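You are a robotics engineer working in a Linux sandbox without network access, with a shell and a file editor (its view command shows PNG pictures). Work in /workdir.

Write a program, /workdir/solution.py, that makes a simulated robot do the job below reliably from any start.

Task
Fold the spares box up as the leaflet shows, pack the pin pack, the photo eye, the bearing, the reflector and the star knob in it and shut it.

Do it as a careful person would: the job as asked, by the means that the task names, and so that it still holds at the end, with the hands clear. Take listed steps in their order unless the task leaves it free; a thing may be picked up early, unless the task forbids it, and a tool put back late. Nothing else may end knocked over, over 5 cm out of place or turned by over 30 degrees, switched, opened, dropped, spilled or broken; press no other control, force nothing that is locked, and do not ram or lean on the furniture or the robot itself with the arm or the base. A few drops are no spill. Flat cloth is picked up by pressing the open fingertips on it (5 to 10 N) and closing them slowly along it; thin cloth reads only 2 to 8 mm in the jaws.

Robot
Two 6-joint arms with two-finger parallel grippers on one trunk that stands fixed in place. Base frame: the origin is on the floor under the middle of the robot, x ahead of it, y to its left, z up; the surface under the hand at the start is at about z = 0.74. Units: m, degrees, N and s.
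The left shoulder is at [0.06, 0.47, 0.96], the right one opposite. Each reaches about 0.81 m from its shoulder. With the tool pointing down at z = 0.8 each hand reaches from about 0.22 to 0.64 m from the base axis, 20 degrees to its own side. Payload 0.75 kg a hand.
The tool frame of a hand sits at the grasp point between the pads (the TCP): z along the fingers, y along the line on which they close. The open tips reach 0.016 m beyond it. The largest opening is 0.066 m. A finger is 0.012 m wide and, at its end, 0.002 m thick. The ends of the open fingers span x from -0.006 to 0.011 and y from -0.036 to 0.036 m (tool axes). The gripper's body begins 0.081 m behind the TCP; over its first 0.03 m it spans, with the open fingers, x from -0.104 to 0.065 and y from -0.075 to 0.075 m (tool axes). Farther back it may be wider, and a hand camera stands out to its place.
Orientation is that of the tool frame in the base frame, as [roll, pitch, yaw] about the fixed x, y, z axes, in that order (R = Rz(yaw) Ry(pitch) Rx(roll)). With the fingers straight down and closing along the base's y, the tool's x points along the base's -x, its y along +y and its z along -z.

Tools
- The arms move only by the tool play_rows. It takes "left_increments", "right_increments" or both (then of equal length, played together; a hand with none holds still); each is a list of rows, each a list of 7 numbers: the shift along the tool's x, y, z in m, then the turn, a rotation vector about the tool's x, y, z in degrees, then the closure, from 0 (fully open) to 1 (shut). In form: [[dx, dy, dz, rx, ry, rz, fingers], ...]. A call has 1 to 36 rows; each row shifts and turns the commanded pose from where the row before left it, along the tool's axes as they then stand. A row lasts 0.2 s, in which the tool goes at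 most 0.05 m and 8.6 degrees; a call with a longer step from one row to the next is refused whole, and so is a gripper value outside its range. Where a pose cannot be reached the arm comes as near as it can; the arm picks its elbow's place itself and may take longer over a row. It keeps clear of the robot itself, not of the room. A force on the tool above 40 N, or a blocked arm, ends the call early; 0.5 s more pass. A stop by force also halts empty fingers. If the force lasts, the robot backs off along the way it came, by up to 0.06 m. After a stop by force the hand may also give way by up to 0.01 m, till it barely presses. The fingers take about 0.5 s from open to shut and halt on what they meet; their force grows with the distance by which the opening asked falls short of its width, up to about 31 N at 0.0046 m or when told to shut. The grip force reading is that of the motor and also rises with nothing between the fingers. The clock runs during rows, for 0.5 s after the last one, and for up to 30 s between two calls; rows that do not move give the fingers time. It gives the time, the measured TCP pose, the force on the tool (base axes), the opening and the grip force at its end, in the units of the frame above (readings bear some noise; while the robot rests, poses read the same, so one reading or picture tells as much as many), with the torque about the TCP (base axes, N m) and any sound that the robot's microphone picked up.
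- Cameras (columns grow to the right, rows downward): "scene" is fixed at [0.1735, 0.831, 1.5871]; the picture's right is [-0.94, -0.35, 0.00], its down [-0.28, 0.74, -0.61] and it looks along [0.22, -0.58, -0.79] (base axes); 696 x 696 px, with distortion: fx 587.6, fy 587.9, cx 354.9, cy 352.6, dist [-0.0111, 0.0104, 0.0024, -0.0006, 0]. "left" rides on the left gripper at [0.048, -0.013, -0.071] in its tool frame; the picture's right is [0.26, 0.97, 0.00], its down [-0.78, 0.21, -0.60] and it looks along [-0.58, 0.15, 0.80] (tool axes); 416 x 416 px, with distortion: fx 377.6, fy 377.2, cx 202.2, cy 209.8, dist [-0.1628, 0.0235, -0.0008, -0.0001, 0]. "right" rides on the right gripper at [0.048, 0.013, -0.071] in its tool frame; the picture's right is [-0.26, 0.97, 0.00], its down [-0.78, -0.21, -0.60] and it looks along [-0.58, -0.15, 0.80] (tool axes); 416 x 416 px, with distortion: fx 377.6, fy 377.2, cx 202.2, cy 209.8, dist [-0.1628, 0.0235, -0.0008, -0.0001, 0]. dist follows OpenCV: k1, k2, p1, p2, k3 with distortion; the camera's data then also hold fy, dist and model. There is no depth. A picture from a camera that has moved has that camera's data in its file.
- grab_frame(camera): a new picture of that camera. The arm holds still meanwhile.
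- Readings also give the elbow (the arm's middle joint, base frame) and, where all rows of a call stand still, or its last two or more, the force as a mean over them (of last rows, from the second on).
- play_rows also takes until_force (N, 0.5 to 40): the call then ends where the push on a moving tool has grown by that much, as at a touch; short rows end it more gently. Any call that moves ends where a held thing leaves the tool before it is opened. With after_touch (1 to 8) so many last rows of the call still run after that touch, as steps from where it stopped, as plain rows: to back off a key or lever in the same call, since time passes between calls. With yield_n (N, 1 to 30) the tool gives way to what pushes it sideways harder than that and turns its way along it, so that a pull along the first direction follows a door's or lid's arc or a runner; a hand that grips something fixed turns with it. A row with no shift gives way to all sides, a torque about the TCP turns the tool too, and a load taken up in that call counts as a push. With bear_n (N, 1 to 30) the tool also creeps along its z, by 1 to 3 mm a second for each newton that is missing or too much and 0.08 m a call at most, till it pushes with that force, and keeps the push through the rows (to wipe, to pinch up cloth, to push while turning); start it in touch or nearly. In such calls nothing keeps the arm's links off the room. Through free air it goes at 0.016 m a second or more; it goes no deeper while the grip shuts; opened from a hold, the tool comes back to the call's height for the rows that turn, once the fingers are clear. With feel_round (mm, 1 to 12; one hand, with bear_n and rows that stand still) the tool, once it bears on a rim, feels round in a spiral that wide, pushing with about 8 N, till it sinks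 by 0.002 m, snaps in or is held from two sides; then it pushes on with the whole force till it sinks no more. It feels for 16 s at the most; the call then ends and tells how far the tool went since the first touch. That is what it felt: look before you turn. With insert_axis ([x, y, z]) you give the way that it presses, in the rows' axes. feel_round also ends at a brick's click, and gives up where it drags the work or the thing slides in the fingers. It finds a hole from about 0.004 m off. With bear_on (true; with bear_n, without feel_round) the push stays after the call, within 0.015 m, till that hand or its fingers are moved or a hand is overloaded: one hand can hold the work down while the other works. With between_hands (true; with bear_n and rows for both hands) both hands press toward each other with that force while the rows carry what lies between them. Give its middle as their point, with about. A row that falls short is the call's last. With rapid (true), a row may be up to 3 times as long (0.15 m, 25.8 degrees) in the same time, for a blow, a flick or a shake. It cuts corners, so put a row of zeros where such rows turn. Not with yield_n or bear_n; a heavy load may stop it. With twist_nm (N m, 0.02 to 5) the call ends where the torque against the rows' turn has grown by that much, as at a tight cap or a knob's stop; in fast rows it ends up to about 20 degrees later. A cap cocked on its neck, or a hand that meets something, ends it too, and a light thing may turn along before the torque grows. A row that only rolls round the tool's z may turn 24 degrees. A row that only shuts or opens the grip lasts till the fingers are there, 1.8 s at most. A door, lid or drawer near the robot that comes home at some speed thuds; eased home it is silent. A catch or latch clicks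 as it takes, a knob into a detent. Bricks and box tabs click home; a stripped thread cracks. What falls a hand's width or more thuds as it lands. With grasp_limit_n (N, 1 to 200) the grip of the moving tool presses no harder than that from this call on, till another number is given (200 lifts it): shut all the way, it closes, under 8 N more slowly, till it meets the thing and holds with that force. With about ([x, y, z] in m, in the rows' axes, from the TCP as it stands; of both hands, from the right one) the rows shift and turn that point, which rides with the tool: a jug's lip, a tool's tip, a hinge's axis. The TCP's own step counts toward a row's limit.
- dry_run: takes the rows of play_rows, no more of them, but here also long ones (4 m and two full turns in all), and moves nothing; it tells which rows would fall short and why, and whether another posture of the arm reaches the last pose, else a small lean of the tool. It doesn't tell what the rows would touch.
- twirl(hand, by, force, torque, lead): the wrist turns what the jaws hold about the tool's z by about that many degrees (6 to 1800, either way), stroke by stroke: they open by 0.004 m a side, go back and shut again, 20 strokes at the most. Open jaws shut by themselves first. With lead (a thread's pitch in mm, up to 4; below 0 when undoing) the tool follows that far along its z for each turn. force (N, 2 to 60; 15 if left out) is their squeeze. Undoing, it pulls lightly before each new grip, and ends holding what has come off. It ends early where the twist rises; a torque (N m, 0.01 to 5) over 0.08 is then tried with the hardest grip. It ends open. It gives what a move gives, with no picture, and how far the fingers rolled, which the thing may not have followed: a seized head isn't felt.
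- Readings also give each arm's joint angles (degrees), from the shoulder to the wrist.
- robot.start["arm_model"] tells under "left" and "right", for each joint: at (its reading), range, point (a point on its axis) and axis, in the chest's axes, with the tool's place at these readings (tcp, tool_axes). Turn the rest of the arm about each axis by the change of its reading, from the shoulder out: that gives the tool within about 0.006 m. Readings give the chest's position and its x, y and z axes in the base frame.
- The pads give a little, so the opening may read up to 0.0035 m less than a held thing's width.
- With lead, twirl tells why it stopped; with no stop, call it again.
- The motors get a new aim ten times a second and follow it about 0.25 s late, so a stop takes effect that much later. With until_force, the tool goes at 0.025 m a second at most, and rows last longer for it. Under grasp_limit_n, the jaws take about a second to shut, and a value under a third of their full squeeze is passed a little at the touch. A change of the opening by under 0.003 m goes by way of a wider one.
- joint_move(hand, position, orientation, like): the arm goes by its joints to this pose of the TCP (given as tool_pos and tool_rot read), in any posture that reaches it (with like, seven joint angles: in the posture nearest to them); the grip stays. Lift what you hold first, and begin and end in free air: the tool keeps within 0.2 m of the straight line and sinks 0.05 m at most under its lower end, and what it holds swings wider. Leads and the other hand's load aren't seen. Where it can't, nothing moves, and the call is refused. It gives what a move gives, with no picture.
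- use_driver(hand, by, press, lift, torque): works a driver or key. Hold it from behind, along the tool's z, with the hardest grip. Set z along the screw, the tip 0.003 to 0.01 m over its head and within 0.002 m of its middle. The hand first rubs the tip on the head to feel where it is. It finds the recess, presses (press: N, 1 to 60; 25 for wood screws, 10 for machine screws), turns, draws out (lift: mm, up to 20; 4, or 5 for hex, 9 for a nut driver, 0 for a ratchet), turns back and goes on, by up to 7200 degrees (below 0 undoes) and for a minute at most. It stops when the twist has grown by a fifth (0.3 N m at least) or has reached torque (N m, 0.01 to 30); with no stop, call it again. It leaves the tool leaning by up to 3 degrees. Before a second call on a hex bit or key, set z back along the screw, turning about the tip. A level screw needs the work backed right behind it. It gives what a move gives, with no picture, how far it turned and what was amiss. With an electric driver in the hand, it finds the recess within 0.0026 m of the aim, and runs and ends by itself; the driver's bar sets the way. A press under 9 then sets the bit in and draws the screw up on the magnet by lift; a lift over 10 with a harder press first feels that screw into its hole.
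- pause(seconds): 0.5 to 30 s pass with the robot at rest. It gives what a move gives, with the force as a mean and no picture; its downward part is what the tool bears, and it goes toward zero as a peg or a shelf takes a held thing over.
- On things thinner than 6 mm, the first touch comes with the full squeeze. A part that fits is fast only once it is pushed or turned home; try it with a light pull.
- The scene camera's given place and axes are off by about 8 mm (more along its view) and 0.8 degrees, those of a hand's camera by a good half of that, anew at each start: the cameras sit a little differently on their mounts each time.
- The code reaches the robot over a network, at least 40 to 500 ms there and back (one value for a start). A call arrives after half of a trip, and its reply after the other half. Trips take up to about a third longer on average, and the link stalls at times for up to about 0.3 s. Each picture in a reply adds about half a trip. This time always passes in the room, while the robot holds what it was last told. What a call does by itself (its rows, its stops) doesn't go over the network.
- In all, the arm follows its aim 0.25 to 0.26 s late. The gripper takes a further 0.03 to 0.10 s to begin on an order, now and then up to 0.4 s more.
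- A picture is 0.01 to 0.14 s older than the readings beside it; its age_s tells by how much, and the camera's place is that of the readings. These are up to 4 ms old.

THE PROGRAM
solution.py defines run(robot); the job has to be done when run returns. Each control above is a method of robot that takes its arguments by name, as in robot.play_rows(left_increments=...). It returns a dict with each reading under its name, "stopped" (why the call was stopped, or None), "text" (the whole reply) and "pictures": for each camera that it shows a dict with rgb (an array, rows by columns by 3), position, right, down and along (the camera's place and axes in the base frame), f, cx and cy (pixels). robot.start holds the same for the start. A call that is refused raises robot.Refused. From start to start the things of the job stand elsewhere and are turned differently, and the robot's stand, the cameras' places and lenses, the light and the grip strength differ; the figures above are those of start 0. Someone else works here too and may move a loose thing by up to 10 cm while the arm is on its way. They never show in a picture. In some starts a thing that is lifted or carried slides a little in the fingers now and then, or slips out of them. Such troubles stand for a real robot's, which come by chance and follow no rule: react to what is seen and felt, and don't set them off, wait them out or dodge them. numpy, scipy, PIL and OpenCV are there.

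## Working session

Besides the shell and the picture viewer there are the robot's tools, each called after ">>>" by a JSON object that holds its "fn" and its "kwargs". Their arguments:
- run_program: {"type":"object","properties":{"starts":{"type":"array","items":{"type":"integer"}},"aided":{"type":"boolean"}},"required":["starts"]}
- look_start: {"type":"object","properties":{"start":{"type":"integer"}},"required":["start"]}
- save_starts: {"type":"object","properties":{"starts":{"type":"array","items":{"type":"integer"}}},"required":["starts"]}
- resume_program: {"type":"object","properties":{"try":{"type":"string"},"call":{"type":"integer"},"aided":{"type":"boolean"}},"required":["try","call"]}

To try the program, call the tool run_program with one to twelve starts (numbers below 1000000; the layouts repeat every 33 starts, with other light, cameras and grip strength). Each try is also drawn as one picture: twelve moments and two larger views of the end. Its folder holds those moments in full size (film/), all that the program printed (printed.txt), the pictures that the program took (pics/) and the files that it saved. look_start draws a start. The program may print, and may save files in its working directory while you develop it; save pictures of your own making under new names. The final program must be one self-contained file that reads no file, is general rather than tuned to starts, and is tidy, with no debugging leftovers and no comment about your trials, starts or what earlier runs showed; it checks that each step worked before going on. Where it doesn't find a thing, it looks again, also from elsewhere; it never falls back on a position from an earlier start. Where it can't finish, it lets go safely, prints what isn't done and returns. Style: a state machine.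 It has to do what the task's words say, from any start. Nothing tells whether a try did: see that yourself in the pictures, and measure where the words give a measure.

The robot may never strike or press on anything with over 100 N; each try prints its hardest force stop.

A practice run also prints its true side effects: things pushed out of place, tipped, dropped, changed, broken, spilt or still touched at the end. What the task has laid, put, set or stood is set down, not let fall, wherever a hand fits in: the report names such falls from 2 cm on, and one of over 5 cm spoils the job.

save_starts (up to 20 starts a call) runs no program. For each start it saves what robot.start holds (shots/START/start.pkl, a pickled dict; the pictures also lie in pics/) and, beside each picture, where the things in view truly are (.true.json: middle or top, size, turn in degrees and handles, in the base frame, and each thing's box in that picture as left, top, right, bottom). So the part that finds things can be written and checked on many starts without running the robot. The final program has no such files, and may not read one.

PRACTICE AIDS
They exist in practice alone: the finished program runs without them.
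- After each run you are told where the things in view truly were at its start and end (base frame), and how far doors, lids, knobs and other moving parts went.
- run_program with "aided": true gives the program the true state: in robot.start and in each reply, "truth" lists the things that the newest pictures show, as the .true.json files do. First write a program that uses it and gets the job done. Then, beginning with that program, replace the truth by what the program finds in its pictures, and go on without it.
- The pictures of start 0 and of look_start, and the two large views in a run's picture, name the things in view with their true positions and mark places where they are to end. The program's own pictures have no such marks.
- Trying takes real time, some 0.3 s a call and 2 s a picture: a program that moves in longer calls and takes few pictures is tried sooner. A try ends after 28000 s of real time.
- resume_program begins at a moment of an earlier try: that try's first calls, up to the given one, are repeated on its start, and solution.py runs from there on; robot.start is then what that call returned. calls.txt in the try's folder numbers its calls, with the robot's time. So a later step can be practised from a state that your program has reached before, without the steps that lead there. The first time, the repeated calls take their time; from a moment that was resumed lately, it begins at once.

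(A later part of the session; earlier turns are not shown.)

```bash
cd /workdir; cat lib/j_handle.py lib/b_box.py
```

```text
# ---------------------------------------------------------------- moving parts and the box about

def peering(p, R):
    """The pose from which the hand camera has a gripping place in full view."""
    return p - 62 * R[:, 2] + 33 * R[:, 0], R


def grip_pose(part, place, yaw, pitch, roll=0):
    """The pose in which a part that lies at a place is held: pitched along the part, and rolled across it."""
    level = part.level + 5 * abs(sin(pitch)) + part.width / 2 * abs(sin(roll))
    return place + level * Z, rot(roll * heading(yaw)) @ tool(yaw, pitch, yaw)


Grip = namedtuple('Grip', 'merit hand yaw pitch roll')


class Handler(Bench):
    """Takes and sets down the parts, and carries the box."""

    # ---- parts

    def grips(self, part, pitches=(15, 5, 24, 33, 40, -15, -30)):
        """The ways to grip a part where it lies, the best first; after repeated trouble tighter ones count too."""
        cloud, found = self.obstacles(without=part), []
        rolls = [roll for roll in (0, -12, 12, -20, 20) if part.level + part.width * abs(sin(roll)) < part.height - 3]
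        for hand in HANDS:
            outwards = bearing(part.p - SHOULDER[hand])
            yaws = part.yaw + vec(0, 180) if part.period else outwards + vec(0, -30, 30, -60, 60, -90, 90)
            for yaw, pitch, roll in product(yaws, pitches, rolls if part.period else [0]):
                p, R = grip_pose(part, part.p, yaw, pitch, roll)
                margin = self.ease(hand, [(p, R), (p + 40 * Z, R), peering(p, R)], cloud, part.width + 24)
                if margin > 1 - 3 * min(self.stuck, 3):
                    found.append(Grip(margin - abs(pitch - 12) / (8 if part.period else 3) - abs(roll) / 2 - abs(wrap(yaw - outwards)) / 60, hand, yaw, pitch, roll))
        return sorted(found, reverse=True)

    def take(self, part, grip):
        """Looks at a part from close by and lifts it. Tells whether it did; if the part lies otherwise, the grip needs planning anew."""
        hand, arm, expected, turned = grip.hand, self.arm[grip.hand], part.p, part.yaw
        self.rest(OTHER[hand])
        self.travel(hand, *peering(*grip_pose(part, part.p, *grip[2:])), WIDEST)
        if not part.spot(self.picture(hand), 45):
            self.seek(part, hand)
            return False
        turned = wrap(part.yaw - turned, 180) if part.period else 0
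        p, R = grip_pose(part, part.p, grip.yaw + turned, grip.pitch, grip.roll)
        if np.linalg.norm(part.p - expected) > 25 or abs(turned) > 20 or min(room(hand, p + up * Z, R) for up in (0, 34)) < 0.5:
            return False
        self.move(**{hand: [to(p + 34 * Z, R, min(WIDEST, part.width + (10 if part.packed else 24)))]}, stride=20, free=True)
        self.move(**{hand: [to(p + 6 * Z), to(p), to()]}, stride=9)
        if arm.pose[0][2] > p[2] + 6:
            raise Trouble(f'the fingers came down on the {part.name}')
        self.move(**{hand: [to(gap=0), to(), to(), to()]}, grip=20)
        if not -7 < arm.opening - part.width < 5:
            raise Trouble(f'the {part.name} is not rightly in the fingers')
        arm.load, part.packed = part, False
        self.origin, part.p = (part.p, p, R), None
        self.move(**{hand: [to(p + 22 * Z)]}, stride=8, free=True)
        return True

    def set_down(self, hand, place, p, R):
        """From just above a place: lowers the held part onto it, lets go and lifts the hand."""
        arm = self.arm[hand]
        part = arm.load
        if arm.opening < part.width - 10:
            arm.load = None
            raise Trouble(f'the {part.name} has slipped')
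        self.move(**{hand: [to(p + 12 * Z, R)]}, stride=10, free=True)
        self.move(**{hand: [to(p - 1.5 * Z), to()]}, stride=3)
        arm.load, part.p, part.yaw = None, place, bearing(-R[:, 0])
        arm.gap = arm.opening
        self.move(**{hand: [to(gap=arm.opening + 9), to(), to(), to(p + 30 * Z)]}, stride=10)
        self.move(**{hand: [to(*raised(hand, p, R, 75))]}, free=True)

    def free_spots(self, part, hand, keep_out):
        """Places on the table for a part, lying along the line from the shoulder, the handiest first."""
        spots = Raster((self.table.near + 30, self.table.right + 30), (720, 620), 14).points.reshape(-1, 3)
        reach = np.linalg.norm((spots - SHOULDER[hand])[:, :2], axis=1)
        cost = np.maximum(reach - 480, 0) + 0.3 * np.linalg.norm(spots - part.p, axis=1)
        usable = (reach < 710) & (outside(keep_out, spots) > 36)
        others = self.obstacles(without=part)
        others = others[others[:, 2] < 60, :2]
        for spacing in (34, 24):
            for spot in spots[usable][cost[usable].argsort()]:
                yaw = bearing(spot - SHOULDER[hand])
                points = part.points(spot, yaw)
                if (self.table.margin(points).min() > 18 and outside(keep_out, points).min() > spacing - 6
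                        and np.linalg.norm(others[:, None] - points[:, :2], axis=2).min() > spacing):
                    yield spot, yaw

    def shift(self, part, keep_out, later, giver, taker):
        """The giver moves a part outside an outline, to where the taker can get it beside the later box; tells whether there was a way."""
        cloud, walls = self.obstacles(without=part), box_cloud(later)
        grips = sorted({grip.pitch: grip for grip in reversed(self.grips(part)) if grip.hand == giver}.values(), reverse=True)
        for spot, outwards in self.free_spots(part, taker, keep_out) if grips else ():
            again = (grip_pose(part, spot, outwards, pitch) for pitch in (15, 24, 33))
            if all(self.ease(taker, [pose, peering(*pose)], np.r_[cloud, walls], part.width + 24) < 6 for pose in again):
                continue
            for change, grip, lying in product((0, -12, 12), grips, (outwards, outwards + 180)):
                p, R = grip_pose(part, spot, lying, grip.pitch + change)
                if grip.merit > grips[0].merit - 6 and self.ease(giver, [(p, R), (p + 40 * Z, R)], cloud, part.width + 12) > 6:
                    if self.take(part, grip):
                        self.travel(giver, p + 25 * Z, R, height=part.level + 36)
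                        self.set_down(giver, spot, p, R)
                    return True
        return False

    def berth(self, part, lying, pitch):
        """A part's place in the box, and the pose that holds it there."""
        place = self.box.at(*part.berth, CARD)
        return place, *grip_pose(part, place, self.box.yaw + lying, pitch)

    def packing_plan(self, part):
        """The best grip with which a part can be put into its berth, with the hand's heading and pitch there."""
        cloud, plans, margins = self.obstacles(without=part), [], {}
        for hand, lying, pitch in product(HANDS, (90, -90), (15, 5, 21, -10)):
            _, p, R = self.berth(part, lying, pitch)
            margin = min(self.ease(hand, [(p, R)], cloud[cloud[:, 2] > 55], part.width + 5),
                         self.ease(hand, [(p + 65 * Z, R)], cloud, part.width, part))
            if margin > 0:
                margins[hand, lying, pitch] = margin - abs(wrap(lying - bearing(p - SHOULDER[hand]))) / 30
        for grip, ((hand, lying, pitch), margin) in product(self.grips(part), margins.items()):
            if hand == grip.hand and abs(pitch - grip.pitch) <= 12 and abs(grip.roll) <= 12:
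                plans.append((grip.merit + margin - abs(pitch - grip.pitch) / 4, grip, lying, pitch))
        return max(plans)[1:] if plans else None

    def stow(self, part, grip, lying, pitch):
        """Puts a part into its berth, and looks whether it lies there."""
        hand = grip.hand
        if not self.take(part, grip):
            return
        _, p, R = self.berth(part, lying, pitch)
        self.travel(hand, p + 60 * Z, R, height=p[2] + 60)
        self.look(hand, 'scene', shift=4)
        place, p, R = self.berth(part, lying, pitch)
        self.move(**{hand: [to(p + 52 * Z, R)]}, free=True)
        self.set_down(hand, place, p, R)
        part.packed = True
        self.travel(hand, *peering(part.p + 45 * Z, R), WIDEST)
        view = self.look(hand, shift=4)
        if not part.spot(view, 35):
            self.seek(part, hand)

    # ---- the box

    def courses(self, goal, cloud):
        """Runs of boxes from where the box stands to a goal that keep it clear of things and of the robot, the plainest first."""
        def spare(b):
            x = (b.p + points @ b.R.T)[:, 0]
            return vec(outside(outline, b.local(low)).min(), x[points[:, 2] > 12].min() - PLATFORM_EDGE, (x.min() - 80) / 2)
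        box = self.box
        points, low = box.local(box_cloud(box)), cloud[cloud[:, 2] < 60]
        start, end = (np.r_[b.at(0, 60)[:2], b.yaw] for b in (box, goal))
        outline, found = hull_of(points), []
        wanted = np.minimum(15, spare(box) - 2)
        turns = [turn for turn in wrap(goal.yaw - box.yaw) + vec(0, -360, 360) if abs(turn) < 250]
        for via, turn in product([None, *product((370, 410, 330, 450), (200, 280, 360, 440, 120))], turns):
            end[2] = start[2] + turn
            keys = [start, end] if via is None else [start, np.r_[via, start[2]], np.r_[via, end[2]], end]
            stands = np.concatenate([np.linspace(a, b, int(max(np.linalg.norm((b - a)[:2]) / 30, abs(b - a)[2] / 8)) + 2)[1:]
                                     for a, b in zip(keys, keys[1:])])
            boxes = [Box(vec(x, y, 0) - rot(yaw * Z) @ vec(0, 60, 0), rot(yaw * Z), box.fold) for x, y, yaw in stands]
            found.append((min(0, *((spare(b) - wanted).min() for b in boxes)), boxes))
        return sorted(found, key=lambda f: -f[0])

    def carry(self, goal):
        """Pinches a side that stands up and carries the box by it."""
        cloud, plans = self.obstacles(box=False), []
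        holds = [(sign, mark, hand, yaw, pitch) for hand in HANDS for pitch in (0, -15, 15, -30) for yaw in (-90, 90)
                 for sign, mark in ((-1, '-'), (1, '+')) if self.box.fold['side' + mark] > 60]

        def pinch(box, sign, mark, hand, yaw, pitch):
            fold = box.fold['side' + mark]
            fold += np.clip(91 - fold, 0, 6)
            return (box.at(sign * (86.5 + 22 * cos(fold)), 45, CARD / 2 + 22 * sin(fold)),
                    box.R @ tool(yaw, sign * (fold - 90), 0) @ rot(pitch * Y))
        for (lack, boxes), hold in product(self.courses(goal, cloud), holds):
            plans.append((lack + self.ease(hold[2], [pinch(b, *hold) for b in [self.box] + boxes], cloud, 30), boxes, hold))
            if plans[-1][0] > 7:
                break
        margin, boxes, hold = max(plans, key=lambda plan: plan[0])
        if margin < -10:
            raise Trouble('there is no way to carry the box')
        hand = hold[2]
        self.rest(OTHER[hand])
        p, R = pinch(self.box, *hold)
        self.travel(hand, p - 55 * R[:, 2], R, WIDEST)
        self.look(hand, shift=4)
        p, R = pinch(self.box, *hold)
        self.move(**{hand: [to(p - 35 * R[:, 2], R, 30), to(p)]}, stride=10, free=True)
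        self.move(**{hand: [to(gap=0), to(), to()]}, grip=200)
        if not 0.7 < self.arm[hand].opening < 6:
            raise Trouble('the side of the box is not in the fingers')
        path = [pinch(b, *hold) for b in [self.box] + boxes]
        self.move(**{hand: [to(p + 4 * Z, R) for p, R in path] + [to(*path[-1])]}, stride=16, turn=4.5, holding=True)
        self.belief.expect_box(goal.p, goal.yaw)
        p, R = path[-1]
        self.move(**{hand: [to(gap=30), to(), to(), to(p - 55 * R[:, 2])]}, stride=15, free=True)
        self.look(hand, 'scene', shift=8)

    def drag(self, p):
        """Slides the flat blank under a fingertip."""
        cloud, plans = self.obstacles(box=False), []
        start = self.box.at(0, 55, CARD)
        end = start + p - self.box.p
        for hand, lean in product(HANDS, (0, 15, 30)):
            outwards = bearing(start - SHOULDER[hand])
            R = tool(outwards, lean, outwards)
            plans.append((self.ease(hand, [(start, R), (start + 50 * Z, R), (end, R)], cloud, 0) - lean / 10, hand, lean, R))
        _, hand, _, R = max(plans, key=lambda plan: plan[0])
        self.rest(OTHER[hand])
        self.travel(hand, start + 50 * Z, R, 0)
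        self.move(**{hand: [to(start), to(push=-8 * Z), to(end), to(), to(push=0)]}, stride=8)
        self.belief.expect_box(self.box.p + (self.arm[hand].pose[0] - start))
        self.move(**{hand: [to(end + 70 * Z)]}, free=True)
        self.look(hand, 'scene', shift=12)

    def hold(self, hand, y, lean, force):
        """Presses the base down with the shut fingers of one hand, which leans away to its own side."""
        if self.arm[hand].push.any():
            return
        R = tool(0, lean, 90 * MIRROR[hand])
        self.rest(OTHER[hand])
        self.travel(hand, self.box.at(0, y, 75), self.box.R @ R, WIDEST)
        self.look(hand, 'scene', shift=4)
        self.move(**{hand: [to(gap=0), to(), to(self.box.at(0, y, CARD + 5), self.box.R @ R)]}, stride=14, free=True, grip=200)
        self.move(**{hand: [to(self.box.at(0, y, CARD)), to(push=-force * Z)]}, stride=4)

    def let_go(self, hand):
        arm = self.arm[hand]
        if arm.push.any():
            self.move(**{hand: [to(push=0), to(arm.p + 75 * Z)]}, stride=15, free=True)


# ---------------------------------------------------------------- the box

CARD = 3.0


def both_ways(half):
    """An outline from its half on the +x side."""
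    return half + [(-x, y) for x, y in reversed(half)]


def box_panels():
    """Each panel of the flat blank: its parent, a point of its crease, the way out from the crease, its outline.

    The base is centred on the origin and +y points to the lid. Names end in + or - by their side of the x axis.
    """
    panels = {
        'base': (None, (0, 0), (0, 0), both_ways([(86.5, -79), (86.5, 79)])),
        'front': ('base', (0, -79), (0, -1), both_ways([(87.2, -126.3), (87.2, -84), (86, -79)])),
        'top': ('front', (0, -124), (0, -1), both_ways([(83.3, -131), (83.3, -124)])),
        'inner': ('top', (0, -131), (0, -1), both_ways([(80.2, -175), (83.5, -131)])),
        'back': ('base', (0, 79), (0, 1), both_ways([(85.7, 79), (85.7, 124)])),
        'lid': ('back', (0, 124), (0, 1), both_ways([(82.5, 124), (82.5, 272.5)])),
        'flap': ('lid', (0, 272.5), (0, 1), both_ways([(77, 272.5), (65.5, 310)])),
    }
    paired = {
        'side': ('base', (86.5, 0), (1, 0), [(86.5, -76), (131.5, -76), (131.5, 76), (86.5, 76)]),
        'front ear': ('side', (109, -76), (0, -1), [(88.5, -136), (119.5, -136), (129.5, -115), (129.5, -76), (88.5, -76)]),
        'back ear': ('side', (109, 76), (0, 1), [(88.5, 76), (129.5, 76), (129.5, 109), (119, 129), (88.5, 129)]),
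        'wing': ('lid', (82.5, 200), (1, 0), [(82.5, 130), (94, 135), (103, 145), (119, 172), (119, 252), (82.5, 267)]),
    }
    for sign, mark in ((1, '+'), (-1, '-')):
        for name, (parent, at, out, outline) in paired.items():
            panels[name + mark] = (parent + mark if parent in paired else parent, (sign * at[0], at[1]),
                                   (sign * out[0], out[1]), [(sign * x, y) for x, y in outline][::sign])
    return panels


PANELS = box_panels()
NAMES = list(PANELS)
CREASES = NAMES[1:]


def carried_by(name):
    """The creases between the base and a panel."""
    return [] if name == 'base' else [name] + carried_by(PANELS[name][0])


class Box:
    """Where the box stands (p: the middle of the base's underside, R: its axes) and how far each crease is folded."""

    def __init__(self, p, R, fold=None):
        self.p, self.R = np.array(p, float), np.array(R, float)
        self.fold = {**dict.fromkeys(CREASES, 0.0), **(fold or {})}

    def but(self, fold=None):
        return Box(self.p, self.R, {**self.fold, **(fold or {})})

    @property
    def yaw(self):
        return bearing(self.R[:, 0])

    def at(self, x, y, z=0):
        return self.p + self.R @ vec(x, y, z)

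    def local(self, point):
        return (point - self.p) @ self.R

    def frames(self):
        """For each panel the turn and shift that take the flat blank's middle plane to its place."""
        frames = {'base': (self.R, self.at(0, 0, CARD / 2))}
        for name in CREASES:
            parent, at, out, _ = PANELS[name]
            R, t = frames[parent]
            turn = rot(self.fold[name] * vec(out[1], -out[0], 0))
            at = vec(*at, 0)
            frames[name] = R @ turn, t + R @ (at - turn @ at)
        return frames

    def on(self, name, x, y, z=0):
        """A point of the flat blank (z from its middle plane) as it now lies with its panel."""
        R, t = self.frames()[name]
        return t + R @ vec(x, y, z)
```

```bash
cd /workdir; cat lib/e_arm.py lib/x_dev.py
```

```text
# ---------------------------------------------------------------- moving the arms

WIDEST, LEAST_CHANGE = 66.0, 3.3
JOINT_GIVE = vec(0.73, 0.22, 0.25, 1.05, 0.7, 4.0)  # degrees for each newton metre


class Trouble(Exception):
    """A step cannot be done as planned."""


class Stopped(Trouble):
    """The robot ended a move early."""


def trailing(q, way):
    """How far each joint's aim must lead for the joint to rest at q after moving the given way (-1 to 1)."""
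    upper, fore = sin(q[1] + BEND), sin(q[1] + q[2])
    high = vec(0.3, -0.3 - 0.3 * upper, 0.05, 0.25, 0.2, 0.3)
    low = vec(-0.28, -0.39 - 1.25 * upper - 0.79 * fore, -0.85, -0.05, -0.05, -0.25)
    return (high + low) / 2 + way * (high - low) / 2


def to(p=None, R=None, gap=None, push=None):
    """A waypoint: place and axes of the fingertips, gap between them, force to exert. None keeps what was before."""
    return p, R, gap, None if push is None else np.zeros(3) + push


def raised(hand, p, R, height):
    """The pose lifted to at least a height, and drawn in as far as the arm's length then asks."""
    p = vec(p[0], p[1], max(p[2], height))
    for _ in range(10):
        if room(hand, p, R) < 0.5:
            p = p + 5 * unit((SHOULDER[hand] - p) * (1, 1, 0))
    return p, R


class Arm:
    """Turns true fingertip poses into rows, allowing for the joints' offsets, friction and give."""

    def __init__(self, rig, hand):
        self.rig, self.hand = rig, hand
        self.way, self.push, self.load = np.zeros(6), np.zeros(3), None
        self.gap = self.order = min(self.opening, WIDEST)
        self.settle()

    @property
    def joints(self):
        return inverse(self.hand, *read_pose(self.rig.readings, self.hand))

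    @property
    def pose(self):
        return forward(self.hand, self.joints + self.rig.belief.offsets(self.hand))

    @property
    def opening(self):
        return self.rig.readings[self.hand + '_opening'] * 1000

    @property
    def squeeze(self):
        return self.rig.readings[self.hand + '_finger_force']

    @property
    def torque(self):
        return np.array(self.rig.readings[self.hand + '_wrist_torque'])

    def solids(self):
        """The corners of blocks that hold the whole arm as it stands."""
        joints, _, p, R = chain(self.hand, self.joints + self.rig.belief.offsets(self.hand))
        cube = (2 * CORNERS - 1) * 0.8 * LINK_RADIUS
        links = [np.r_[start + cube, end + cube] for start, end in zip(joints[1:3], joints[2:4])]
        return links + list(block_corners(hand_blocks(self.opening), p, R))

    def fingers(self):
        """The corners of solids that hold the two fingers."""
        p, R = self.pose
        half = self.opening / 2
        corners = np.array([(x, y, z) for z, low, high in ((1, half, half + 5), (-30, half, half + 22), (-62, 0.5 * half, half + 30))
                            for y in (low, high) for x in (-9, 10)])
        return [p + corners * (1, side, 1) @ R.T for side in (-1, 1)]

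    def cloud(self):
        """Points all over the hand and the forearm."""
        joints, _, p, R = chain(self.hand, self.joints + self.rig.belief.offsets(self.hand))
        hand = [np.stack(np.meshgrid(*[np.linspace(a, b, int((b - a) / 25) + 2) for a, b in block.T]), -1).reshape(-1, 3)
                for block in hand_blocks(self.opening)]
        forearm = np.linspace(joints[2], joints[3], 10)[:, None] + LINK_RADIUS * np.r_[np.eye(3), -np.eye(3)]
        return np.r_[p + np.concatenate(hand) @ R.T, forearm.reshape(-1, 3)]

    def settle(self):
        """In free air: takes the arm's aim to be the one that leaves it where it now rests."""
        self.goal = self.joints
        self.aim = forward(self.hand, self.goal + trailing(self.goal, self.way))
        self.p, self.R = self.pose

    def halt(self):
        """After a stop the robot aims where it stands."""
        self.goal, self.aim, self.push = self.joints, read_pose(self.rig.readings, self.hand), np.zeros(3)
        self.p, self.R = self.pose
        if self.squeeze < 3:
            self.gap = self.order = min(self.opening, WIDEST)

    def solve(self, p, R):
        if room(self.hand, p, R) < 0:
            raise Trouble(f'the {self.hand} hand cannot reach {p.round()}')
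        return inverse(self.hand, p, R) - self.rig.belief.offsets(self.hand)

    def steps(self, waypoints, stride, turn):
        p, R, gap, push = self.p, self.R, self.gap, self.push
        steps = []
        for waypoint in waypoints:
            p1, R1, gap1, push1 = (old if new is None else new for old, new in zip((p, R, gap, push), waypoint))
            swing = rotvec(R.T @ R1)
            need = max(np.linalg.norm(p1 - p) / stride, np.linalg.norm(swing) / turn, np.linalg.norm(push1 - push) / 4)
            count = max(1, int(np.ceil(need - 1e-6)))
            steps += [(p + (p1 - p) * t, R @ rot(swing * t), gap + (gap1 - gap) * t, push + (push1 - push) * t)
                      for t in np.arange(1, count + 1) / count]
            p, R, gap, push = p1, R1, gap1, push1
        return steps

    def orders(self, gaps):
        """The gripper's orders for a run of gaps: it answers a small change by opening first, so changes are pooled."""
        orders = [gaps[-1]]
        for gap in gaps[-2::-1]:
            orders.append(gap if abs(gap - orders[-1]) > LEAST_CHANGE else orders[-1])
        return [self.order if abs(order - self.order) <= LEAST_CHANGE else order for order in orders[::-1]]

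    def row(self, step, order):
        q = self.solve(*step[:2])
        load = np.degrees(jacobian(self.hand, q)[0]).T @ step[3] / 1000
        loaded = min(1, np.linalg.norm(step[3]) / 8)
        self.way = np.clip(self.way + (q - self.goal) / 0.08, -1, 1)
        way = (1 - loaded) * self.way + loaded * 0.6 * np.clip(load / 2, -1, 1)
        p, R = forward(self.hand, q + JOINT_GIVE * load + trailing(q, way))
        p0, R0 = self.aim
        shift = (p - TIP_BEYOND_TCP * R[:, 2] - p0 + TIP_BEYOND_TCP * R0[:, 2]) @ R0
        turn = rotvec(R0.T @ R)
        shift, turn = shift * min(1, 49.5 / (np.linalg.norm(shift) + 1e-9)), turn * min(1, 8.5 / (np.linalg.norm(turn) + 1e-9))
        R = R0 @ rot(turn)
        self.goal, self.aim = q, (p0 + R0 @ shift + TIP_BEYOND_TCP * (R - R0)[:, 2], R)
        self.p, self.R, self.gap, self.push = step
        self.order = order
        return [float(v) for v in (*shift / 1000, *turn, np.clip(1 - order / WIDEST, 0, 1))]


class Rig:
    """The robot: both arms, the cameras and the belief that ties them to the box."""

    def __init__(self, robot):
        self.robot, self.readings, self.clicks = robot, robot.start, 0
        self.belief = Belief(robot.start)
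        self.arm = {hand: Arm(self, hand) for hand in HANDS}

    def move(self, stride=25.0, turn=6.0, free=False, grip=None, holding=False, **moves):
        """Leads the named hands through their waypoints together, with the grip's force limited to grip from then on.

        Card that slips from the fingers stops the robot; the move then goes on, unless a hand is meant to hold something.
        """
        options = {} if grip is None else {'grasp_limit_n': grip}
        paths = {hand: self.arm[hand].steps(waypoints, stride, turn) for hand, waypoints in moves.items()}
        length, done, slips = max(map(len, paths.values())), 0, 0
        for hand, path in paths.items():
            path += [path[-1]] * (length - len(path))
            for step in path:
                self.arm[hand].solve(*step[:2])
            paths[hand] = list(zip(path, self.arm[hand].orders([step[2] for step in path])))
            holding |= self.arm[hand].load is not None
        while done < length:
            rows = {hand + '_increments': [self.arm[hand].row(*step) for step in path[done:done + 36]] for hand, path in paths.items()}
            self.readings = self.robot.play_rows(**rows, **options)
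            self.clicks += self.readings['text'].count('click')
            reason = self.readings['stopped'] or ('a pose was out of reach' if 'out of reach' in self.readings['text'] else '')
            if not reason:
                done += 36
                continue
            for hand in HANDS:
                if hand in paths or hand + ' hand' in reason:
                    self.arm[hand].halt()
            slipped = re.search(r'row (\d+).*left the tool', reason)
            if holding or not slipped or slips > 2:
                raise Stopped(reason)
            done, slips = done + int(slipped[1]) - 1, slips + 1
        if free:
            for hand in paths:
                self.arm[hand].settle()

    def wait(self, seconds):
        self.readings = self.robot.pause(seconds=seconds)

    def insist(self, hand, tolerance=1.0, most=25.0, tries=3):
        """Pushes harder or softer till a loaded hand stands where it was sent; gives the way still missing."""
        arm = self.arm[hand]
        for _ in range(tries):
            miss = arm.p - arm.pose[0]
            if np.linalg.norm(miss) < tolerance:
                break
            J = jacobian(hand, arm.goal)[0]
            push = arm.push + np.linalg.solve(J * JOINT_GIVE @ np.degrees(J).T / 1000, miss)
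            self.move(**{hand: [to(push=push * min(1, most / np.linalg.norm(push))), to()]})
        return arm.p - arm.pose[0]

    def aimed(self, hand, target, distance, azimuth, elevation, spin=0):
        """The fingertips' pose at which the hand camera looks at a target, along a heading and downwards."""
        along = cos(elevation) * heading(azimuth) - sin(elevation) * Z
        right = heading(azimuth + 90)
        at, axes = self.belief.seat[hand]
        R = rot(spin * along) @ np.c_[right, np.cross(along, right), along] @ axes.T
        return target - distance * along - R @ at, R

    def picture(self, camera):
        view = self.belief.adopt(View(camera, self.robot.grab_frame(camera=camera)['pictures'][camera]))
        if camera in HANDS and self.arm[camera].opening > WIDEST - 3:
            self.belief.fit_fingertips(view, self.arm[camera].opening)
        return self.mask(view)

    def mask(self, view):
        """Marks what the arms hide in a scene picture, or the fingers in a hand's picture."""
        scene = view.camera == 'scene'
        for solid in self.arm['left'].solids() + self.arm['right'].solids() if scene else self.arm[view.camera].fingers():
            cv2.fillConvexPoly(view.arms, cv2.convexHull(view.project(solid).round().astype(np.int32)), 1)
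        if scene:
            view.hidden = np.maximum(view.hidden, view.arms)
        return view


import pickle, sys, time, traceback
ASSIST=True
LIMIT={'roll_front':3,'crease_lid':20,'fold_back_ears':6,'raise_back':6,'pack':14}; SKIP=set(LIMIT)
np.set_printoptions(precision=1,suppress=True,linewidth=200)
TN={'left side':'side-','right side':'side+','left front ear':'front ear-','right front ear':'front ear+','left back ear':'back ear-','right back ear':'back ear+','front wall':'front','wall top':'top','inner wall':'inner','back wall':'back','lid':'lid','left lid wing':'wing-','right lid wing':'wing+','lid flap':'flap'}
PARTN=('pin pack','photo eye','bearing','reflector','star knob')
KINDS=('Belief','Arm','Table','Part','Job')
def freeze(o,memo):
    if type(o).__name__ in KINDS:
        if id(o) not in memo:
            memo[id(o)]=d={'__kind':type(o).__name__}
            d.update({k:freeze(v,memo) for k,v in o.__dict__.items() if k not in('robot','readings')})
        return memo[id(o)]
    if type(o) is dict: return {k:freeze(v,memo) for k,v in o.items()}
    if type(o) in(list,tuple): return type(o)(freeze(v,memo) for v in o)
    return o
def thaw(o,memo):
    if type(o) is dict and '__kind' in o:
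        if id(o) not in memo:
            C=globals()[o['__kind']]; memo[id(o)]=x=C.__new__(C)
            x.__dict__.update({k:thaw(v,memo) for k,v in o.items() if k!='__kind'})
        return memo[id(o)]
    if type(o) is dict: return {k:thaw(v,memo) for k,v in o.items()}
    if type(o) in(list,tuple): return type(o)(thaw(v,memo) for v in o)
    return o
def slim(r): return {k:v for k,v in r.items() if k not in('pictures','truth','arm_model')}
LOG=open('log.txt','w')
def say(*a,loud=False):
    print(*a,file=LOG,flush=True)
    if loud: _print(*a)
_print=print
class Spy:
    def __init__(s,robot): s.r=robot; s.start=robot.start; s.Refused=robot.Refused; s.log=[]; s.parts={}; s.last=robot.start; s.fold=dict.fromkeys(CREASES,0.0); s.box=None; s.n=0; s.note(robot.start); s.job=None; s.seen={}; s.calls=[]
    def note(s,r):
        for t in r.get('truth',[]):
            if t['name'] in PARTN: s.parts[t['name']]=t
            if t['name']=='spares box': s.box=t
            elif t['name'][11:] in TN: s.fold[TN[t['name'][11:]]]=t['now']; getattr(s,'seen',{})[TN[t['name'][11:]]]=s.n
    def __getattr__(s,name):
        if name=='seen': raise AttributeError
        def call(**kw):
            r=getattr(s.r,name)(**kw); s.n+=1
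            if name=='grab_frame':
                s.note(r); c=kw['camera']; pic=dict(r['pictures'][c]); pic['png']=cv2.imencode('.png',pic.pop('rgb'))[1].tobytes()
                s.log.append(dict(tag=s.job.state,cam=c,pic=pic,n=s.n,last=slim(s.last),truth={t['name']:t for t in r.get('truth',[])},fold=dict(s.fold),belief=freeze(s.job.belief.copy(),{}),unsure=dict(s.job.unsure)))
            else:
                s.last=r; fr=sys._getframe(1); names=[]
                while fr and len(names)<4: names.append(fr.f_code.co_name); fr=fr.f_back
                s.calls.append(dict(n=s.n,who=names,kw=kw,r=slim(r),cmd={h:(a.p,a.R,a.gap,a.push) for h,a in s.job.arm.items()},off={h:s.job.belief.offsets(h) for h in HANDS},box=(s.job.box.p,s.job.box.R)))
                for l in r['text'].split('\n'):
                    if l and not l.startswith(('time:','left_','right_','chest','stops so')) and 'joints allow' not in l: say(f'   MSG#{s.n}',l[:130])
            return r
        return call
def truth_line(g):
    s=g.robot; b=g.box
    if not s.box: return ''
    d=from_metres(s.box['centre'])-b.p
    return f"err{d[:2]} {wrap(s.box['yaw']-b.yaw):.1f} "+' '.join(f'{k}={b.fold[k]:.0f}({a:.0f})' for k,a in s.fold.items() if abs(a-b.fold[k])>3.5 and s.seen.get(k,-9)>s.n-3)
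def spy_on(C,name,after=None,before=None):
    f=getattr(C,name)
    def g(self,*a,**k):
        if before: before(self,*a,**k)
        r=f(self,*a,**k)
        if after: after(self,r,*a,**k)
        return r
    setattr(C,name,g)
def believed(g,belief,views):
    say(f"  #{g.robot.n} look {'+'.join(v.camera[0] for v in views)} {belief.matched.sum()}/{belief.missed.sum()} {truth_line(g)}",' '.join(f'->{k}={belief.box.fold[k]:.0f}' for k in g._u))
def assist(g):
    s=g.robot
    for k,a in s.fold.items():
        if ASSIST and s.seen.get(k,-9)>s.n-2 and abs(a-g.box.fold[k])>15: say(f'  ASSIST {k} {g.box.fold[k]:.0f}->{a:.0f}'); g.belief.expect_fold(k,a,2)
spy_on(Bench,'believe',after=lambda g,r,b,v:(believed(g,b,v),assist(g)),before=lambda g,b,v:setattr(g,'_u',list(g.unsure)))
def fitted(g,r,*a,**k):
    if r.agreement()<0.55: say(f'  #{g.robot.n} poor fit {r.matched.sum()}/{r.missed.sum()}')
spy_on(Bench,'best_fit',after=fitted)
for nm in ('stow','take'): spy_on(Handler,nm,before=lambda g,*a,nm=nm:say(f' #{g.robot.n} {nm}',a[0].name,a[0].p[:2],*([a[1].hand,np.array(a[1][2:]),*a[2:]] if nm!='shift' else [])))
for nm in ('carry','drag'): spy_on(Handler,nm,before=lambda g,a,nm=nm:say(f' #{g.robot.n} {nm} from',g.box.p[:2],round(g.box.yaw),'to',getattr(a,'p',a)[:2]))
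spy_on(Folder,'work',before=lambda g,c,*a:say(f' #{g.robot.n} work {c.name} {c.fold:.0f} along{c.along} pitch{c.pitch} at',g.box.p[:2],round(g.box.yaw)))
for nm in ('sweep','roll','lift_lid','push_up','lean_lid','tuck'): spy_on(Folder,nm,before=lambda g,*a,nm=nm:say(f' #{g.robot.n} {nm}',*a))
spy_on(Rig,'insist',after=lambda g,r,h,*a:say('   insist',h,r,g.arm[h].push))
def spotted(p,r,view,reach):
    s=SPY[0]; t=s.parts.get(p.name)
    if view.camera!='scene' or not r or not t or np.linalg.norm((from_metres(t['centre'])-p.p)[:2])>12: say(f'   spot {p.name} {view.camera[0]} {r}',*([p.p[:2],'err',(from_metres(t['centre'])-p.p)[:2],round(wrap(t['yaw']-p.yaw,180)) if p.period else '',f"z{t['centre'][2]*1000-740:.0f} tilt{t['tilt']}"] if t and p.p is not None else []))
spy_on(Part,'spot',after=spotted)
SPY=[]
def print(*a,**k):
    if k: return _print(*a,**k)
    say(f'#{SPY[0].n}',*[str(x).replace('Trouble while ','').split('; the comm')[0][:110] for x in a],loud=True)
def stepping(g):
    s=g.robot
    pickle.dump(dict(job=freeze(g,{}),readings=slim(g.readings),n=s.n,fold=s.fold,box=s.box,parts=s.parts),open(f'ck_{s.n}.pkl','wb'))
    tag='recover' if g.shaken else g.state
    if tag!=getattr(s,'tag_'): say(f"#{s.n} t={g.readings['time']:.0f} [{time.time()-T0:.0f}s cpu {time.process_time()-C0:.0f}] {tag}",loud=False); s.tag_=tag
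    if not g.shaken and g.visits[g.state]>=LIMIT.get(g.state,99) and g.state in SKIP:
        say(f'#{s.n} SKIP {g.state}',loud=True); g.state=list(g.STATES)[list(g.STATES).index(g.state)+1]
        for h in HANDS: g.let_go(h)
    if STOP and g.state==STOP and not g.shaken: raise KeyboardInterrupt
spy_on(Job,'step',before=stepping)
def run(robot):
    global T0,C0
    T0=time.time(); C0=time.process_time(); spy=Spy(robot); spy.tag_=None; SPY[:]=[spy]
    if RESUME:
        import base64; st=pickle.loads(base64.b64decode(RESUME)); g=thaw(st['job'],{}); g.robot=spy; g.readings=st['readings']; spy.fold,spy.box,spy.n,spy.parts=st['fold'],st['box'],st['n'],st['parts']
        for old,new in zip(g.parts,spare_parts()): old.__dict__.update({k:v for k,v in new.__dict__.items() if k not in('p','yaw','packed')})
    else: g=Job(spy)
    spy.job=g
    import os; say('cwd',os.getcwd(),sys.argv)
    if 'variant' in globals(): say('variant',variant(g),loud=True)
    try: main(g) if 'main' in globals() else g.run()
    except KeyboardInterrupt: pass
    except Exception: say(traceback.format_exc()[-1500:],loud=True)
    finally:
        say(f"END #{spy.n} t={g.readings['time']:.0f} real {time.time()-T0:.0f}s cpu {time.process_time()-C0:.0f}s",g.state,dict(g.visits),loud=True)
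        pickle.dump(spy.log,open('log.pkl','wb')); pickle.dump(spy.calls,open('calls.pkl','wb'))
```

```bash
cd /workdir; cat lib/d_est.py; grep -n "def ear" -A32 dev/prim.py
```

```text
# ---------------------------------------------------------------- what is known of the arms, the cameras and the box

OFFSET = {'left': slice(0, 6), 'right': slice(18, 24)}
PLAY = {'left': slice(6, 12), 'right': slice(24, 30)}
MOUNT = {'left': slice(12, 18), 'right': slice(30, 36), 'scene': slice(36, 42)}
STAND, FOLDS = slice(42, 48), slice(48, 62)
OFFSET_SPREAD, PLAY_SPREAD = vec(0.8, 0.4, 0.5, 2.5, 1.5, 2), vec(0.08, 0.08, 0.1, 0.25, 0.25, 0.2)


def read_pose(readings, hand):
    R = Rotation.from_euler('xyz', readings[hand + '_tool_rot'], degrees=True).as_matrix()
    return from_metres(readings[hand + '_tool_pos']) + TIP_BEYOND_TCP * R[:, 2], R


class Belief:
    """A Kalman filter over the joints' offsets and play, the cameras' mounts, the box's place and its creases."""

    def __init__(self, start):
        arm = np.r_[OFFSET_SPREAD, PLAY_SPREAD, 4, 4, 4, 0.4, 0.4, 0.4]
        self.x = np.zeros(FOLDS.stop)
        self.P = np.diag(np.r_[arm, arm, 7, 7, 9, 0.7, 0.7, 0.7, 10, 10, 0.1, 0.05, 0.05, 3, np.full(len(CREASES), 0.2)] ** 2)
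        self.matched = self.missed = np.zeros(len(NAMES))
        self.seat = {}
        for hand in HANDS:
            p, R = read_pose(start, hand)
            view = View(hand, start['pictures'][hand])
            self.seat[hand] = (view.p - p) @ R, R.T @ view.R

    def copy(self):
        twin = copy.copy(self)
        twin.x, twin.P = self.x.copy(), self.P.copy()
        return twin

    @property
    def box(self):
        stand = self.x[STAND]
        return Box(stand[:3], rot(stand[3:] * (1, 1, 0)) @ rot(stand[5] * Z), dict(zip(CREASES, self.x[FOLDS])))

    def offsets(self, hand):
        return self.x[OFFSET[hand]] + self.x[PLAY[hand]]

    def reset(self, where, mean, spread):
        self.x[where] = mean
        self.P[where, :] = self.P[:, where] = 0
        index = np.arange(len(self.x))[where]
        self.P[index, index] = np.square(spread)

    def expect_box(self, p=None, yaw=None, shift=5.0, turn=2.0, tilt=0.3):
        """The box may have moved: take it to stand about here, on the table."""
        p = self.box.p if p is None else p
        yaw = self.x[STAND][5] if yaw is None else yaw
        self.reset(STAND, [p[0], p[1], 0, 0, 0, yaw], [shift, shift, 0.1 + tilt, tilt, tilt, turn])

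    def expect_fold(self, name, angle=None, spread=5.0):
        index = FOLDS.start + CREASES.index(name)
        self.reset(index, self.x[index] if angle is None else angle, spread)

    def loosen_folds(self, spread):
        """Creases that have been bent creep a little."""
        index = FOLDS.start + np.flatnonzero(np.abs(self.x[FOLDS]) > 3)
        self.P[index, index] += spread ** 2

    def agreement(self, crease=None):
        """The share of the expected borders that the last fit found, of the whole box or beyond a crease."""
        panels = slice(None) if crease is None else CARRIES[:, CREASES.index(crease)]
        return self.matched[panels].sum() / (self.matched[panels].sum() + self.missed[panels].sum() + 5)

    @property
    def merit(self):
        return self.matched.sum() - self.missed.sum() / 2

    def adopt(self, view):
        """Notes the joint readings behind a new picture."""
        view.given = view.p, view.R
        if view.camera in HANDS:
            at, axes = self.seat[view.camera]
            R = view.R @ axes.T
            view.joints = inverse(view.camera, view.p - R @ at, R)
            self.reset(PLAY[view.camera], 0, PLAY_SPREAD)
        self.place(view)
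        return view

    def place(self, view):
        """Puts a view's camera where it is believed to have been."""
        mount = self.x[MOUNT[view.camera]]
        if view.camera == 'scene':
            view.p, view.R = view.given[0] + mount[:3], rot(mount[3:]) @ view.given[1]
        else:
            at, axes = self.seat[view.camera]
            view.chain = chain(view.camera, view.joints + self.offsets(view.camera))
            p, R = view.chain[2:]
            view.p, view.R = p + R @ (at + mount[:3]), R @ rot(mount[3:]) @ axes

    def camera_columns(self, view, points, slopes, on_hand=False):
        """How the state moves fixed points (or points that ride on the hand) across a picture."""
        J = np.zeros((len(points), len(self.x)))
        mount = -rigid_columns(slopes, points, view.p)
        if view.camera in HANDS:
            pivots, axes, _, R = view.chain
            mount = np.c_[mount[:, :3] @ R, mount[:, 3:] @ R]
            if not on_hand:
                turns = np.radians(np.cross(points[:, None] - pivots, slopes[:, None]))
                J[:, OFFSET[view.camera]] = J[:, PLAY[view.camera]] = -(turns * axes).sum(2)
        J[:, MOUNT[view.camera]] = mount
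        return J

    def rim_columns(self, view, points, across, panel):
        box = self.box
        slopes = pixel_slopes(view, points, across)
        J = self.camera_columns(view, points, slopes)
        J[:, STAND] = rigid_columns(slopes, points, box.p)
        frames = box.frames()
        for k, name in enumerate(CREASES):
            (R, t), (_, at, out, _) = frames[name], PANELS[name]
            turn = np.radians(np.cross(points - t - R @ vec(*at, 0), slopes)) @ R @ vec(out[1], -out[0], 0)
            J[:, FOLDS.start + k] = turn * CARRIES[panel, k]
        return J

    def observe(self, J, miss, spread):
        gain = self.P @ J.T @ np.linalg.inv(J @ self.P @ J.T + np.eye(len(J)) * spread ** 2)
        self.x += gain @ miss
        self.P -= gain @ J @ self.P

    def fit_fingertips(self, view, opening):
        """Finds the camera's shift on its mount from the corners of the open fingertips, where they stand out."""
        p, R = view.chain[2:]
        m = -MIRROR[view.camera]
        corners = np.array([p + R @ vec(7.5, side * m * (opening / 2 + 1), 0) for side in (-1, 1)])
        window = np.stack(np.meshgrid(*[np.arange(-55, 55, 0.5)] * 2), -1)
        misses = []
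        for uv, way in zip(view.project(corners), (unit((0.8 * m, -0.6)), unit((-0.15 * m, -1)))):
            light = sample(view.soft.sum(2), window + uv)
            _, labels, stats, _ = cv2.connectedComponentsWithStats((light < np.percentile(light, [3, 60]).mean()).astype(np.uint8))
            if len(stats) < 2:
                return
            finger = window[labels == 1 + stats[1:, cv2.CC_STAT_AREA].argmax()]
            misses.append(finger[finger @ way > (finger @ way).max() - 0.4].mean(0))
        points, across = np.repeat(corners, 2, 0), np.tile(np.eye(2), (2, 1))
        J = self.camera_columns(view, points, pixel_slopes(view, points, across), on_hand=True)
        miss = np.ravel(misses)
        if miss @ np.linalg.solve(J @ self.P @ J.T + np.eye(4) * 6, miss) < 22:
            self.observe(J, miss, 2.0)
            self.place(view)

    def take_in(self, view, seen):
        """Takes in a rough sighting: the box as it seems to stand in this view."""
        spots = [(x, y) for x in (-70, 70) for y in (-70, 70)]
        aim = self.box.local(view.at_height(view.centre, 0))
        points, apparent = (np.repeat([box.at(aim[0] + x, aim[1] + y) for x, y in spots], 2, 0) for box in (self.box, seen))
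        across = np.tile(np.eye(2), (len(spots), 1))
        miss = ((view.project(apparent) - view.project(points)) * across).sum(1)
        self.observe(self.rim_columns(view, points, across, np.zeros(len(points), int)), miss, 14.0)
        self.place(view)

    def fit(self, views, widest=40):
        """Fits the box's borders to the views, and counts by panel the border points that match and that do not."""
        prior, weight = self.x.copy(), np.linalg.inv(self.P)
        self.matched = self.missed = np.zeros(len(NAMES))
        for limit in [r for r in (40, 30, 20, 14, 9, 6, 4) if r <= widest] + [3, 3]:
            borders = [border for view in views if (border := self.borders(view, limit))]
            if not borders:
                self.x = prior
                return self
            J, miss, reach, found, hidden, panel = map(np.concatenate, zip(*borders))
            scale, step = np.maximum(reach / 5, 0.7), np.zeros(len(prior))
            for soften in (3, 2, 1, 1):
                w = found / (1 + ((miss - J @ step) / (soften * scale)) ** 2) / (3 * scale) ** 2
                H = J.T @ (J * w[:, None]) + weight
                step = np.linalg.solve(H, J.T @ (w * miss) - weight @ (self.x - prior))
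            self.x += step
        self.P = np.linalg.inv(H)
        good = found & (np.abs(miss - J @ step) < 1.5)
        self.matched, self.missed = (np.bincount(panel[which], minlength=len(NAMES)) for which in (good, ~good & ~hidden))
        return self

    def scan(self, views, name):
        """The angle of a crease at which most borders fall near real ones, with all else as it is."""
        def merit(angle):
            total = 0
            for view in views:
                rim = visible_rim(box.but({name: angle}), view)
                if len(rim.uv):
                    reach = np.maximum(2.5 * view.focal[0] / np.linalg.norm(rim.points - view.p, axis=1), 2)
                    _, found, hidden = find_borders(view, rim, reach)
                    total += found.sum() - (~found & ~hidden).sum() / 2
            return total
        box = self.box
        for view in views:
            self.place(view)
        return max(range(-60 if 'ear' in name else 0, 130, 5), key=merit)

    def borders(self, view, limit):
        self.place(view)
        rim = visible_rim(self.box, view)
        if len(rim.uv) == 0:
            return None
        J = self.rim_columns(view, rim.points, rim.across, rim.panel)
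        reach = np.clip(2.5 * np.sqrt(((J @ self.P) * J).sum(1)), 3, limit)
        offset, found, hidden = find_borders(view, rim, reach)
        return J, offset * found, reach, found, hidden, rim.panel
92:def ear(g,h,end,s,rho=36,z=20,last=168):
93-    a=g.arm[h]; mark='+' if s>0 else '-'; name=f"{'back' if end>0 else 'front'} ear{mark}"
94-    def pose(e,side,pitch,up=0):
95-        R,t=g.belief.box.but({'side'+mark:side,name:e}).frames()[name]
96-        tz=-s*X; tx=end*s*Y
97-        return t+R@vec(s*(86.5+z+up),end*(76+rho),0),R@np.c_[tx,np.cross(tz,tx),tz]@rot(pitch*Y)
98-    es=np.linspace(g.robot.fold[name],last,22); side=88
99-    pitch=max(range(-20,21,5),key=lambda k:min(12,min(room(h,*pose(e,side,k,u)) for e in es for u in (0,)))-abs(k)/10)
100-    now=lambda up: pose(g.robot.fold[name],g.robot.fold['side'+mark],pitch,up)
101-    g.travel(h,*now(45),30); look(g,h)
102-    g.move(**{h:[to(*now(30)),to(*now(0))]},stride=10,free=True); g.move(**{h:[to(gap=0),to(),to()]},grasp_limit_n=200)
103-    path=[to(*pose(e,side,pitch)) for e in es]
104-    g.move(**{h:path[:11]},turn=8); tell(g,name+f' half pitch {pitch}',h,[h])
105-    g.move(**{h:path[11:]},turn=8); tell(g,name+' full',h,[h])
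106-    g.move(**{h:[to(*pose(e,side,pitch)) for e in np.linspace(last,92,10)]+[to(gap=24),to(),to(),to(*pose(92,side,pitch,45))]},turn=8,stride=12,free=True); tell(g,'released',h)
107-HB=[((-12,12),(-30,30),(-97,-40)),((-8,10),(-20,20),(-40,0)),((-25,25),(-75,75),(-135,-97)),((-104,-25),(-27,27),(-150,-100)),((25,65),(-32,32),(-110,-73)),((-35,35),(-35,35),(-230,-135))]
108-HP=np.concatenate([np.stack(np.meshgrid(*[np.linspace(a,b,int((b-a)/15)+2) for a,b in box]),-1).reshape(-1,3) for box in HB])
109-def apart(a,b):
110-    q=(a[0]+HP@a[1].T-b[0])@b[1]
111-    return min(np.linalg.norm(np.maximum(0,np.maximum(np.array(box)[:,0]-q,q-np.array(box)[:,1])),axis=1).min() for box in HB)
112-def lowest(a): return (a[0]+HP[HP[:,2]<-60]@a[1].T)[:,2].min()
113-def front_path(b,x=0):
114-    def W(y,z,lean,gap): 
115-        return to(b.at(x,y-gap/2*cos(lean),z-gap/2*sin(lean)),b.R@tool(0,lean,90),gap)
116-    rise=[W(-79-r*cos(a),1.5+r*sin(a),l,0) for r,a,l in ((104,1,36),(90,1,36),(85,7,36),(80,14,38),(77,25,40),(77,37,40),(77,50,37),(77,63,32),(77,76,26),(77,88,20))]
117-    over=[]; flat=Box(np.zeros(3),np.eye(3))
118-    for T in range(20,181,16):
119-        p=flat.but({'front':90,'top':T/2,'inner':T/2}).on('inner',0,-131-26,-1.5); lean=np.interp(T,[110,170],[20,0])
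120-        over.append(W(p[1],p[2],lean,max(0,(p[1]+np.interp(T,[100,150],[85,81]))/cos(lean))))
121-    return rise,over
122-def rise(g):
123-    h='right'; a=g.arm[h]; rise,over=front_path(g.belief.box)
124-    g.travel(h,rise[0][0]+40*Z,rise[0][1],0); look(g,h); rise,over=front_path(g.belief.box)
--
158:def ear_path(b,end,s,R,first,last,rho=38,up=14):
159-    mark='+' if s>0 else '-'; name=f"{'back' if end>0 else 'front'} ear{mark}"
160-    def w(e,off=0): return to(b.but({name:e}).on(name,s*(86.5+40),end*(76+rho),-10-off)+up*R[:,2],R,0)
161-    return [to(w(first,8)[0]+35*Z,R,0),w(first,8)]+[w(e) for e in np.linspace(first,last,14)]+[w(e) for e in np.linspace(last,85,5)]+[to(w(85)[0]+35*Z,R)]
162-def push_ear(g,h,end,s,R,last=163):
163-    name=f"{'back' if end>0 else 'front'} ear{'+' if s>0 else '-'}"; first=g.robot.fold[name]; o=g.arm['right']
164-    g.travel(h,*ear_path(g.belief.box,end,s,R,first,last)[0][:3]); look(g,h); ws=ear_path(g.belief.box,end,s,R,first,last)
165-    print('apart',min(apart(w[:2],(o.p,o.R)) for w in ws))
166-    g.move(**{h:ws[:2]},stride=10,free=True); g.move(**{h:ws[2:16]},stride=8); tell(g,name,h,[h]); g.move(**{h:ws[16:]},stride=15,free=True); tell(g,'released',h)
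167-def raise_back(g):
168-    h='left'; a=g.arm[h]; b=g.belief.box; th=g.robot.fold['back']; R=b.R@tool(0,45,-90)
169-    g.travel(h,b.at(0,300,50),R,0); g.move(left=[to(b.at(0,290,8)),to(b.at(0,252,8))],stride=12,free=True); tell(g,'under',h,[h])
170-    ws=[lid_pose(b,t,0,130,45,np.interp(t,[20,75],[18,0])) for t in np.linspace(15,94,11)]
171-    g.move(left=ws[:5],stride=15); tell(g,'half',h,[h]); g.move(left=ws[5:],stride=15); tell(g,'up',h,[h])
172-    g.move(left=ws[:2:-1]+[to(ws[3][0]+60*Y)],stride=25,free=True); tell(g,'back',h)
173-PLACES={'pin pack':(-50,2,0),'photo eye':(3,-26,90),'star knob':(54,-26,90),'reflector':(0,30,90),'bearing':(52,30,90)}
174-WIDE={'pin pack':28,'photo eye':30,'star knob':38,'reflector':36,'bearing':40}
175-def pack(g,h,name):
176-    t=g.robot.parts[name]; p=from_metres(t['centre']); p[2]=4; a=g.arm[h]; b=g.belief.box; x,y,d=PLACES[name]
177-    yaws=[t['yaw'],t['yaw']+180] if name not in('bearing','star knob') else [bearing(p-SHOULDER[h])]
178-    _,yaw,R=grasp(h,p,yaws); g.travel(h,p+50*Z,R,66); g.move(**{h:[to(p)]},stride=12); f0=g.robot.pause(seconds=1)[h+'_contact_force'][2]; g.move(**{h:[to(gap=0),to(),to()]},grasp_limit_n=15)
179-    dest=b.at(x,y,7); R2=max([rot((b.yaw+d+k-yaw)*Z)@R for k in (90,-90)],key=lambda R:min(room(h,dest,R),15)-(abs(inverse(h,dest,R)[5])/50 if room(h,dest,R)>0 else 0))
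180-    w=a.opening; g.travel(h,dest+55*Z,R2,None,70); g.move(**{h:[to(dest+8*Z)]},stride=10,free=True); g.move(**{h:[to(dest)]},stride=3); g.move(**{h:[to(gap=w+10),to(),to(),to(dest+70*Z)]},stride=15,free=True)
181-    g.picture(h); t=g.robot.parts[name]; print(name,f'{w:.0f}',truebox(g).local(from_metres(t['centre'])),t['yaw'])
182-def sweep_path(b,end,s,R,first,rho=37,z=24):
183-    mark='+' if s>0 else '-'; name=f"{'back' if end>0 else 'front'} ear{mark}"
184-    def w(e,outer=95,off=0):
185-        x=86.5-rho*sin(e)+(10+off)*cos(e)+3; y=76+rho*cos(e)+(10+off)*sin(e); outer=max(outer,x)
186-        return to(b.at(s*(x+outer)/2,end*y,z),R,outer-x)
187-    mid=b.at(s*85.5,end*(76-rho+2),z)
188-    return [to(w(first,off=7)[0]+40*Z,R,0),w(first,off=7)],[w(e,np.interp(e,[110,150],[95,91])) for e in np.linspace(first,150,16)]+[to(mid,R,0),to(),to()],[to(gap=22),to(),to(),to(mid+45*Z)]
189-def sweep(g,h,end,s,R,hold=2):
190-    name=f"{'back' if end>0 else 'front'} ear{'+' if s>0 else '-'}"; first=g.robot.fold[name]; o=g.arm['right' if h=='left' else 'left']
```

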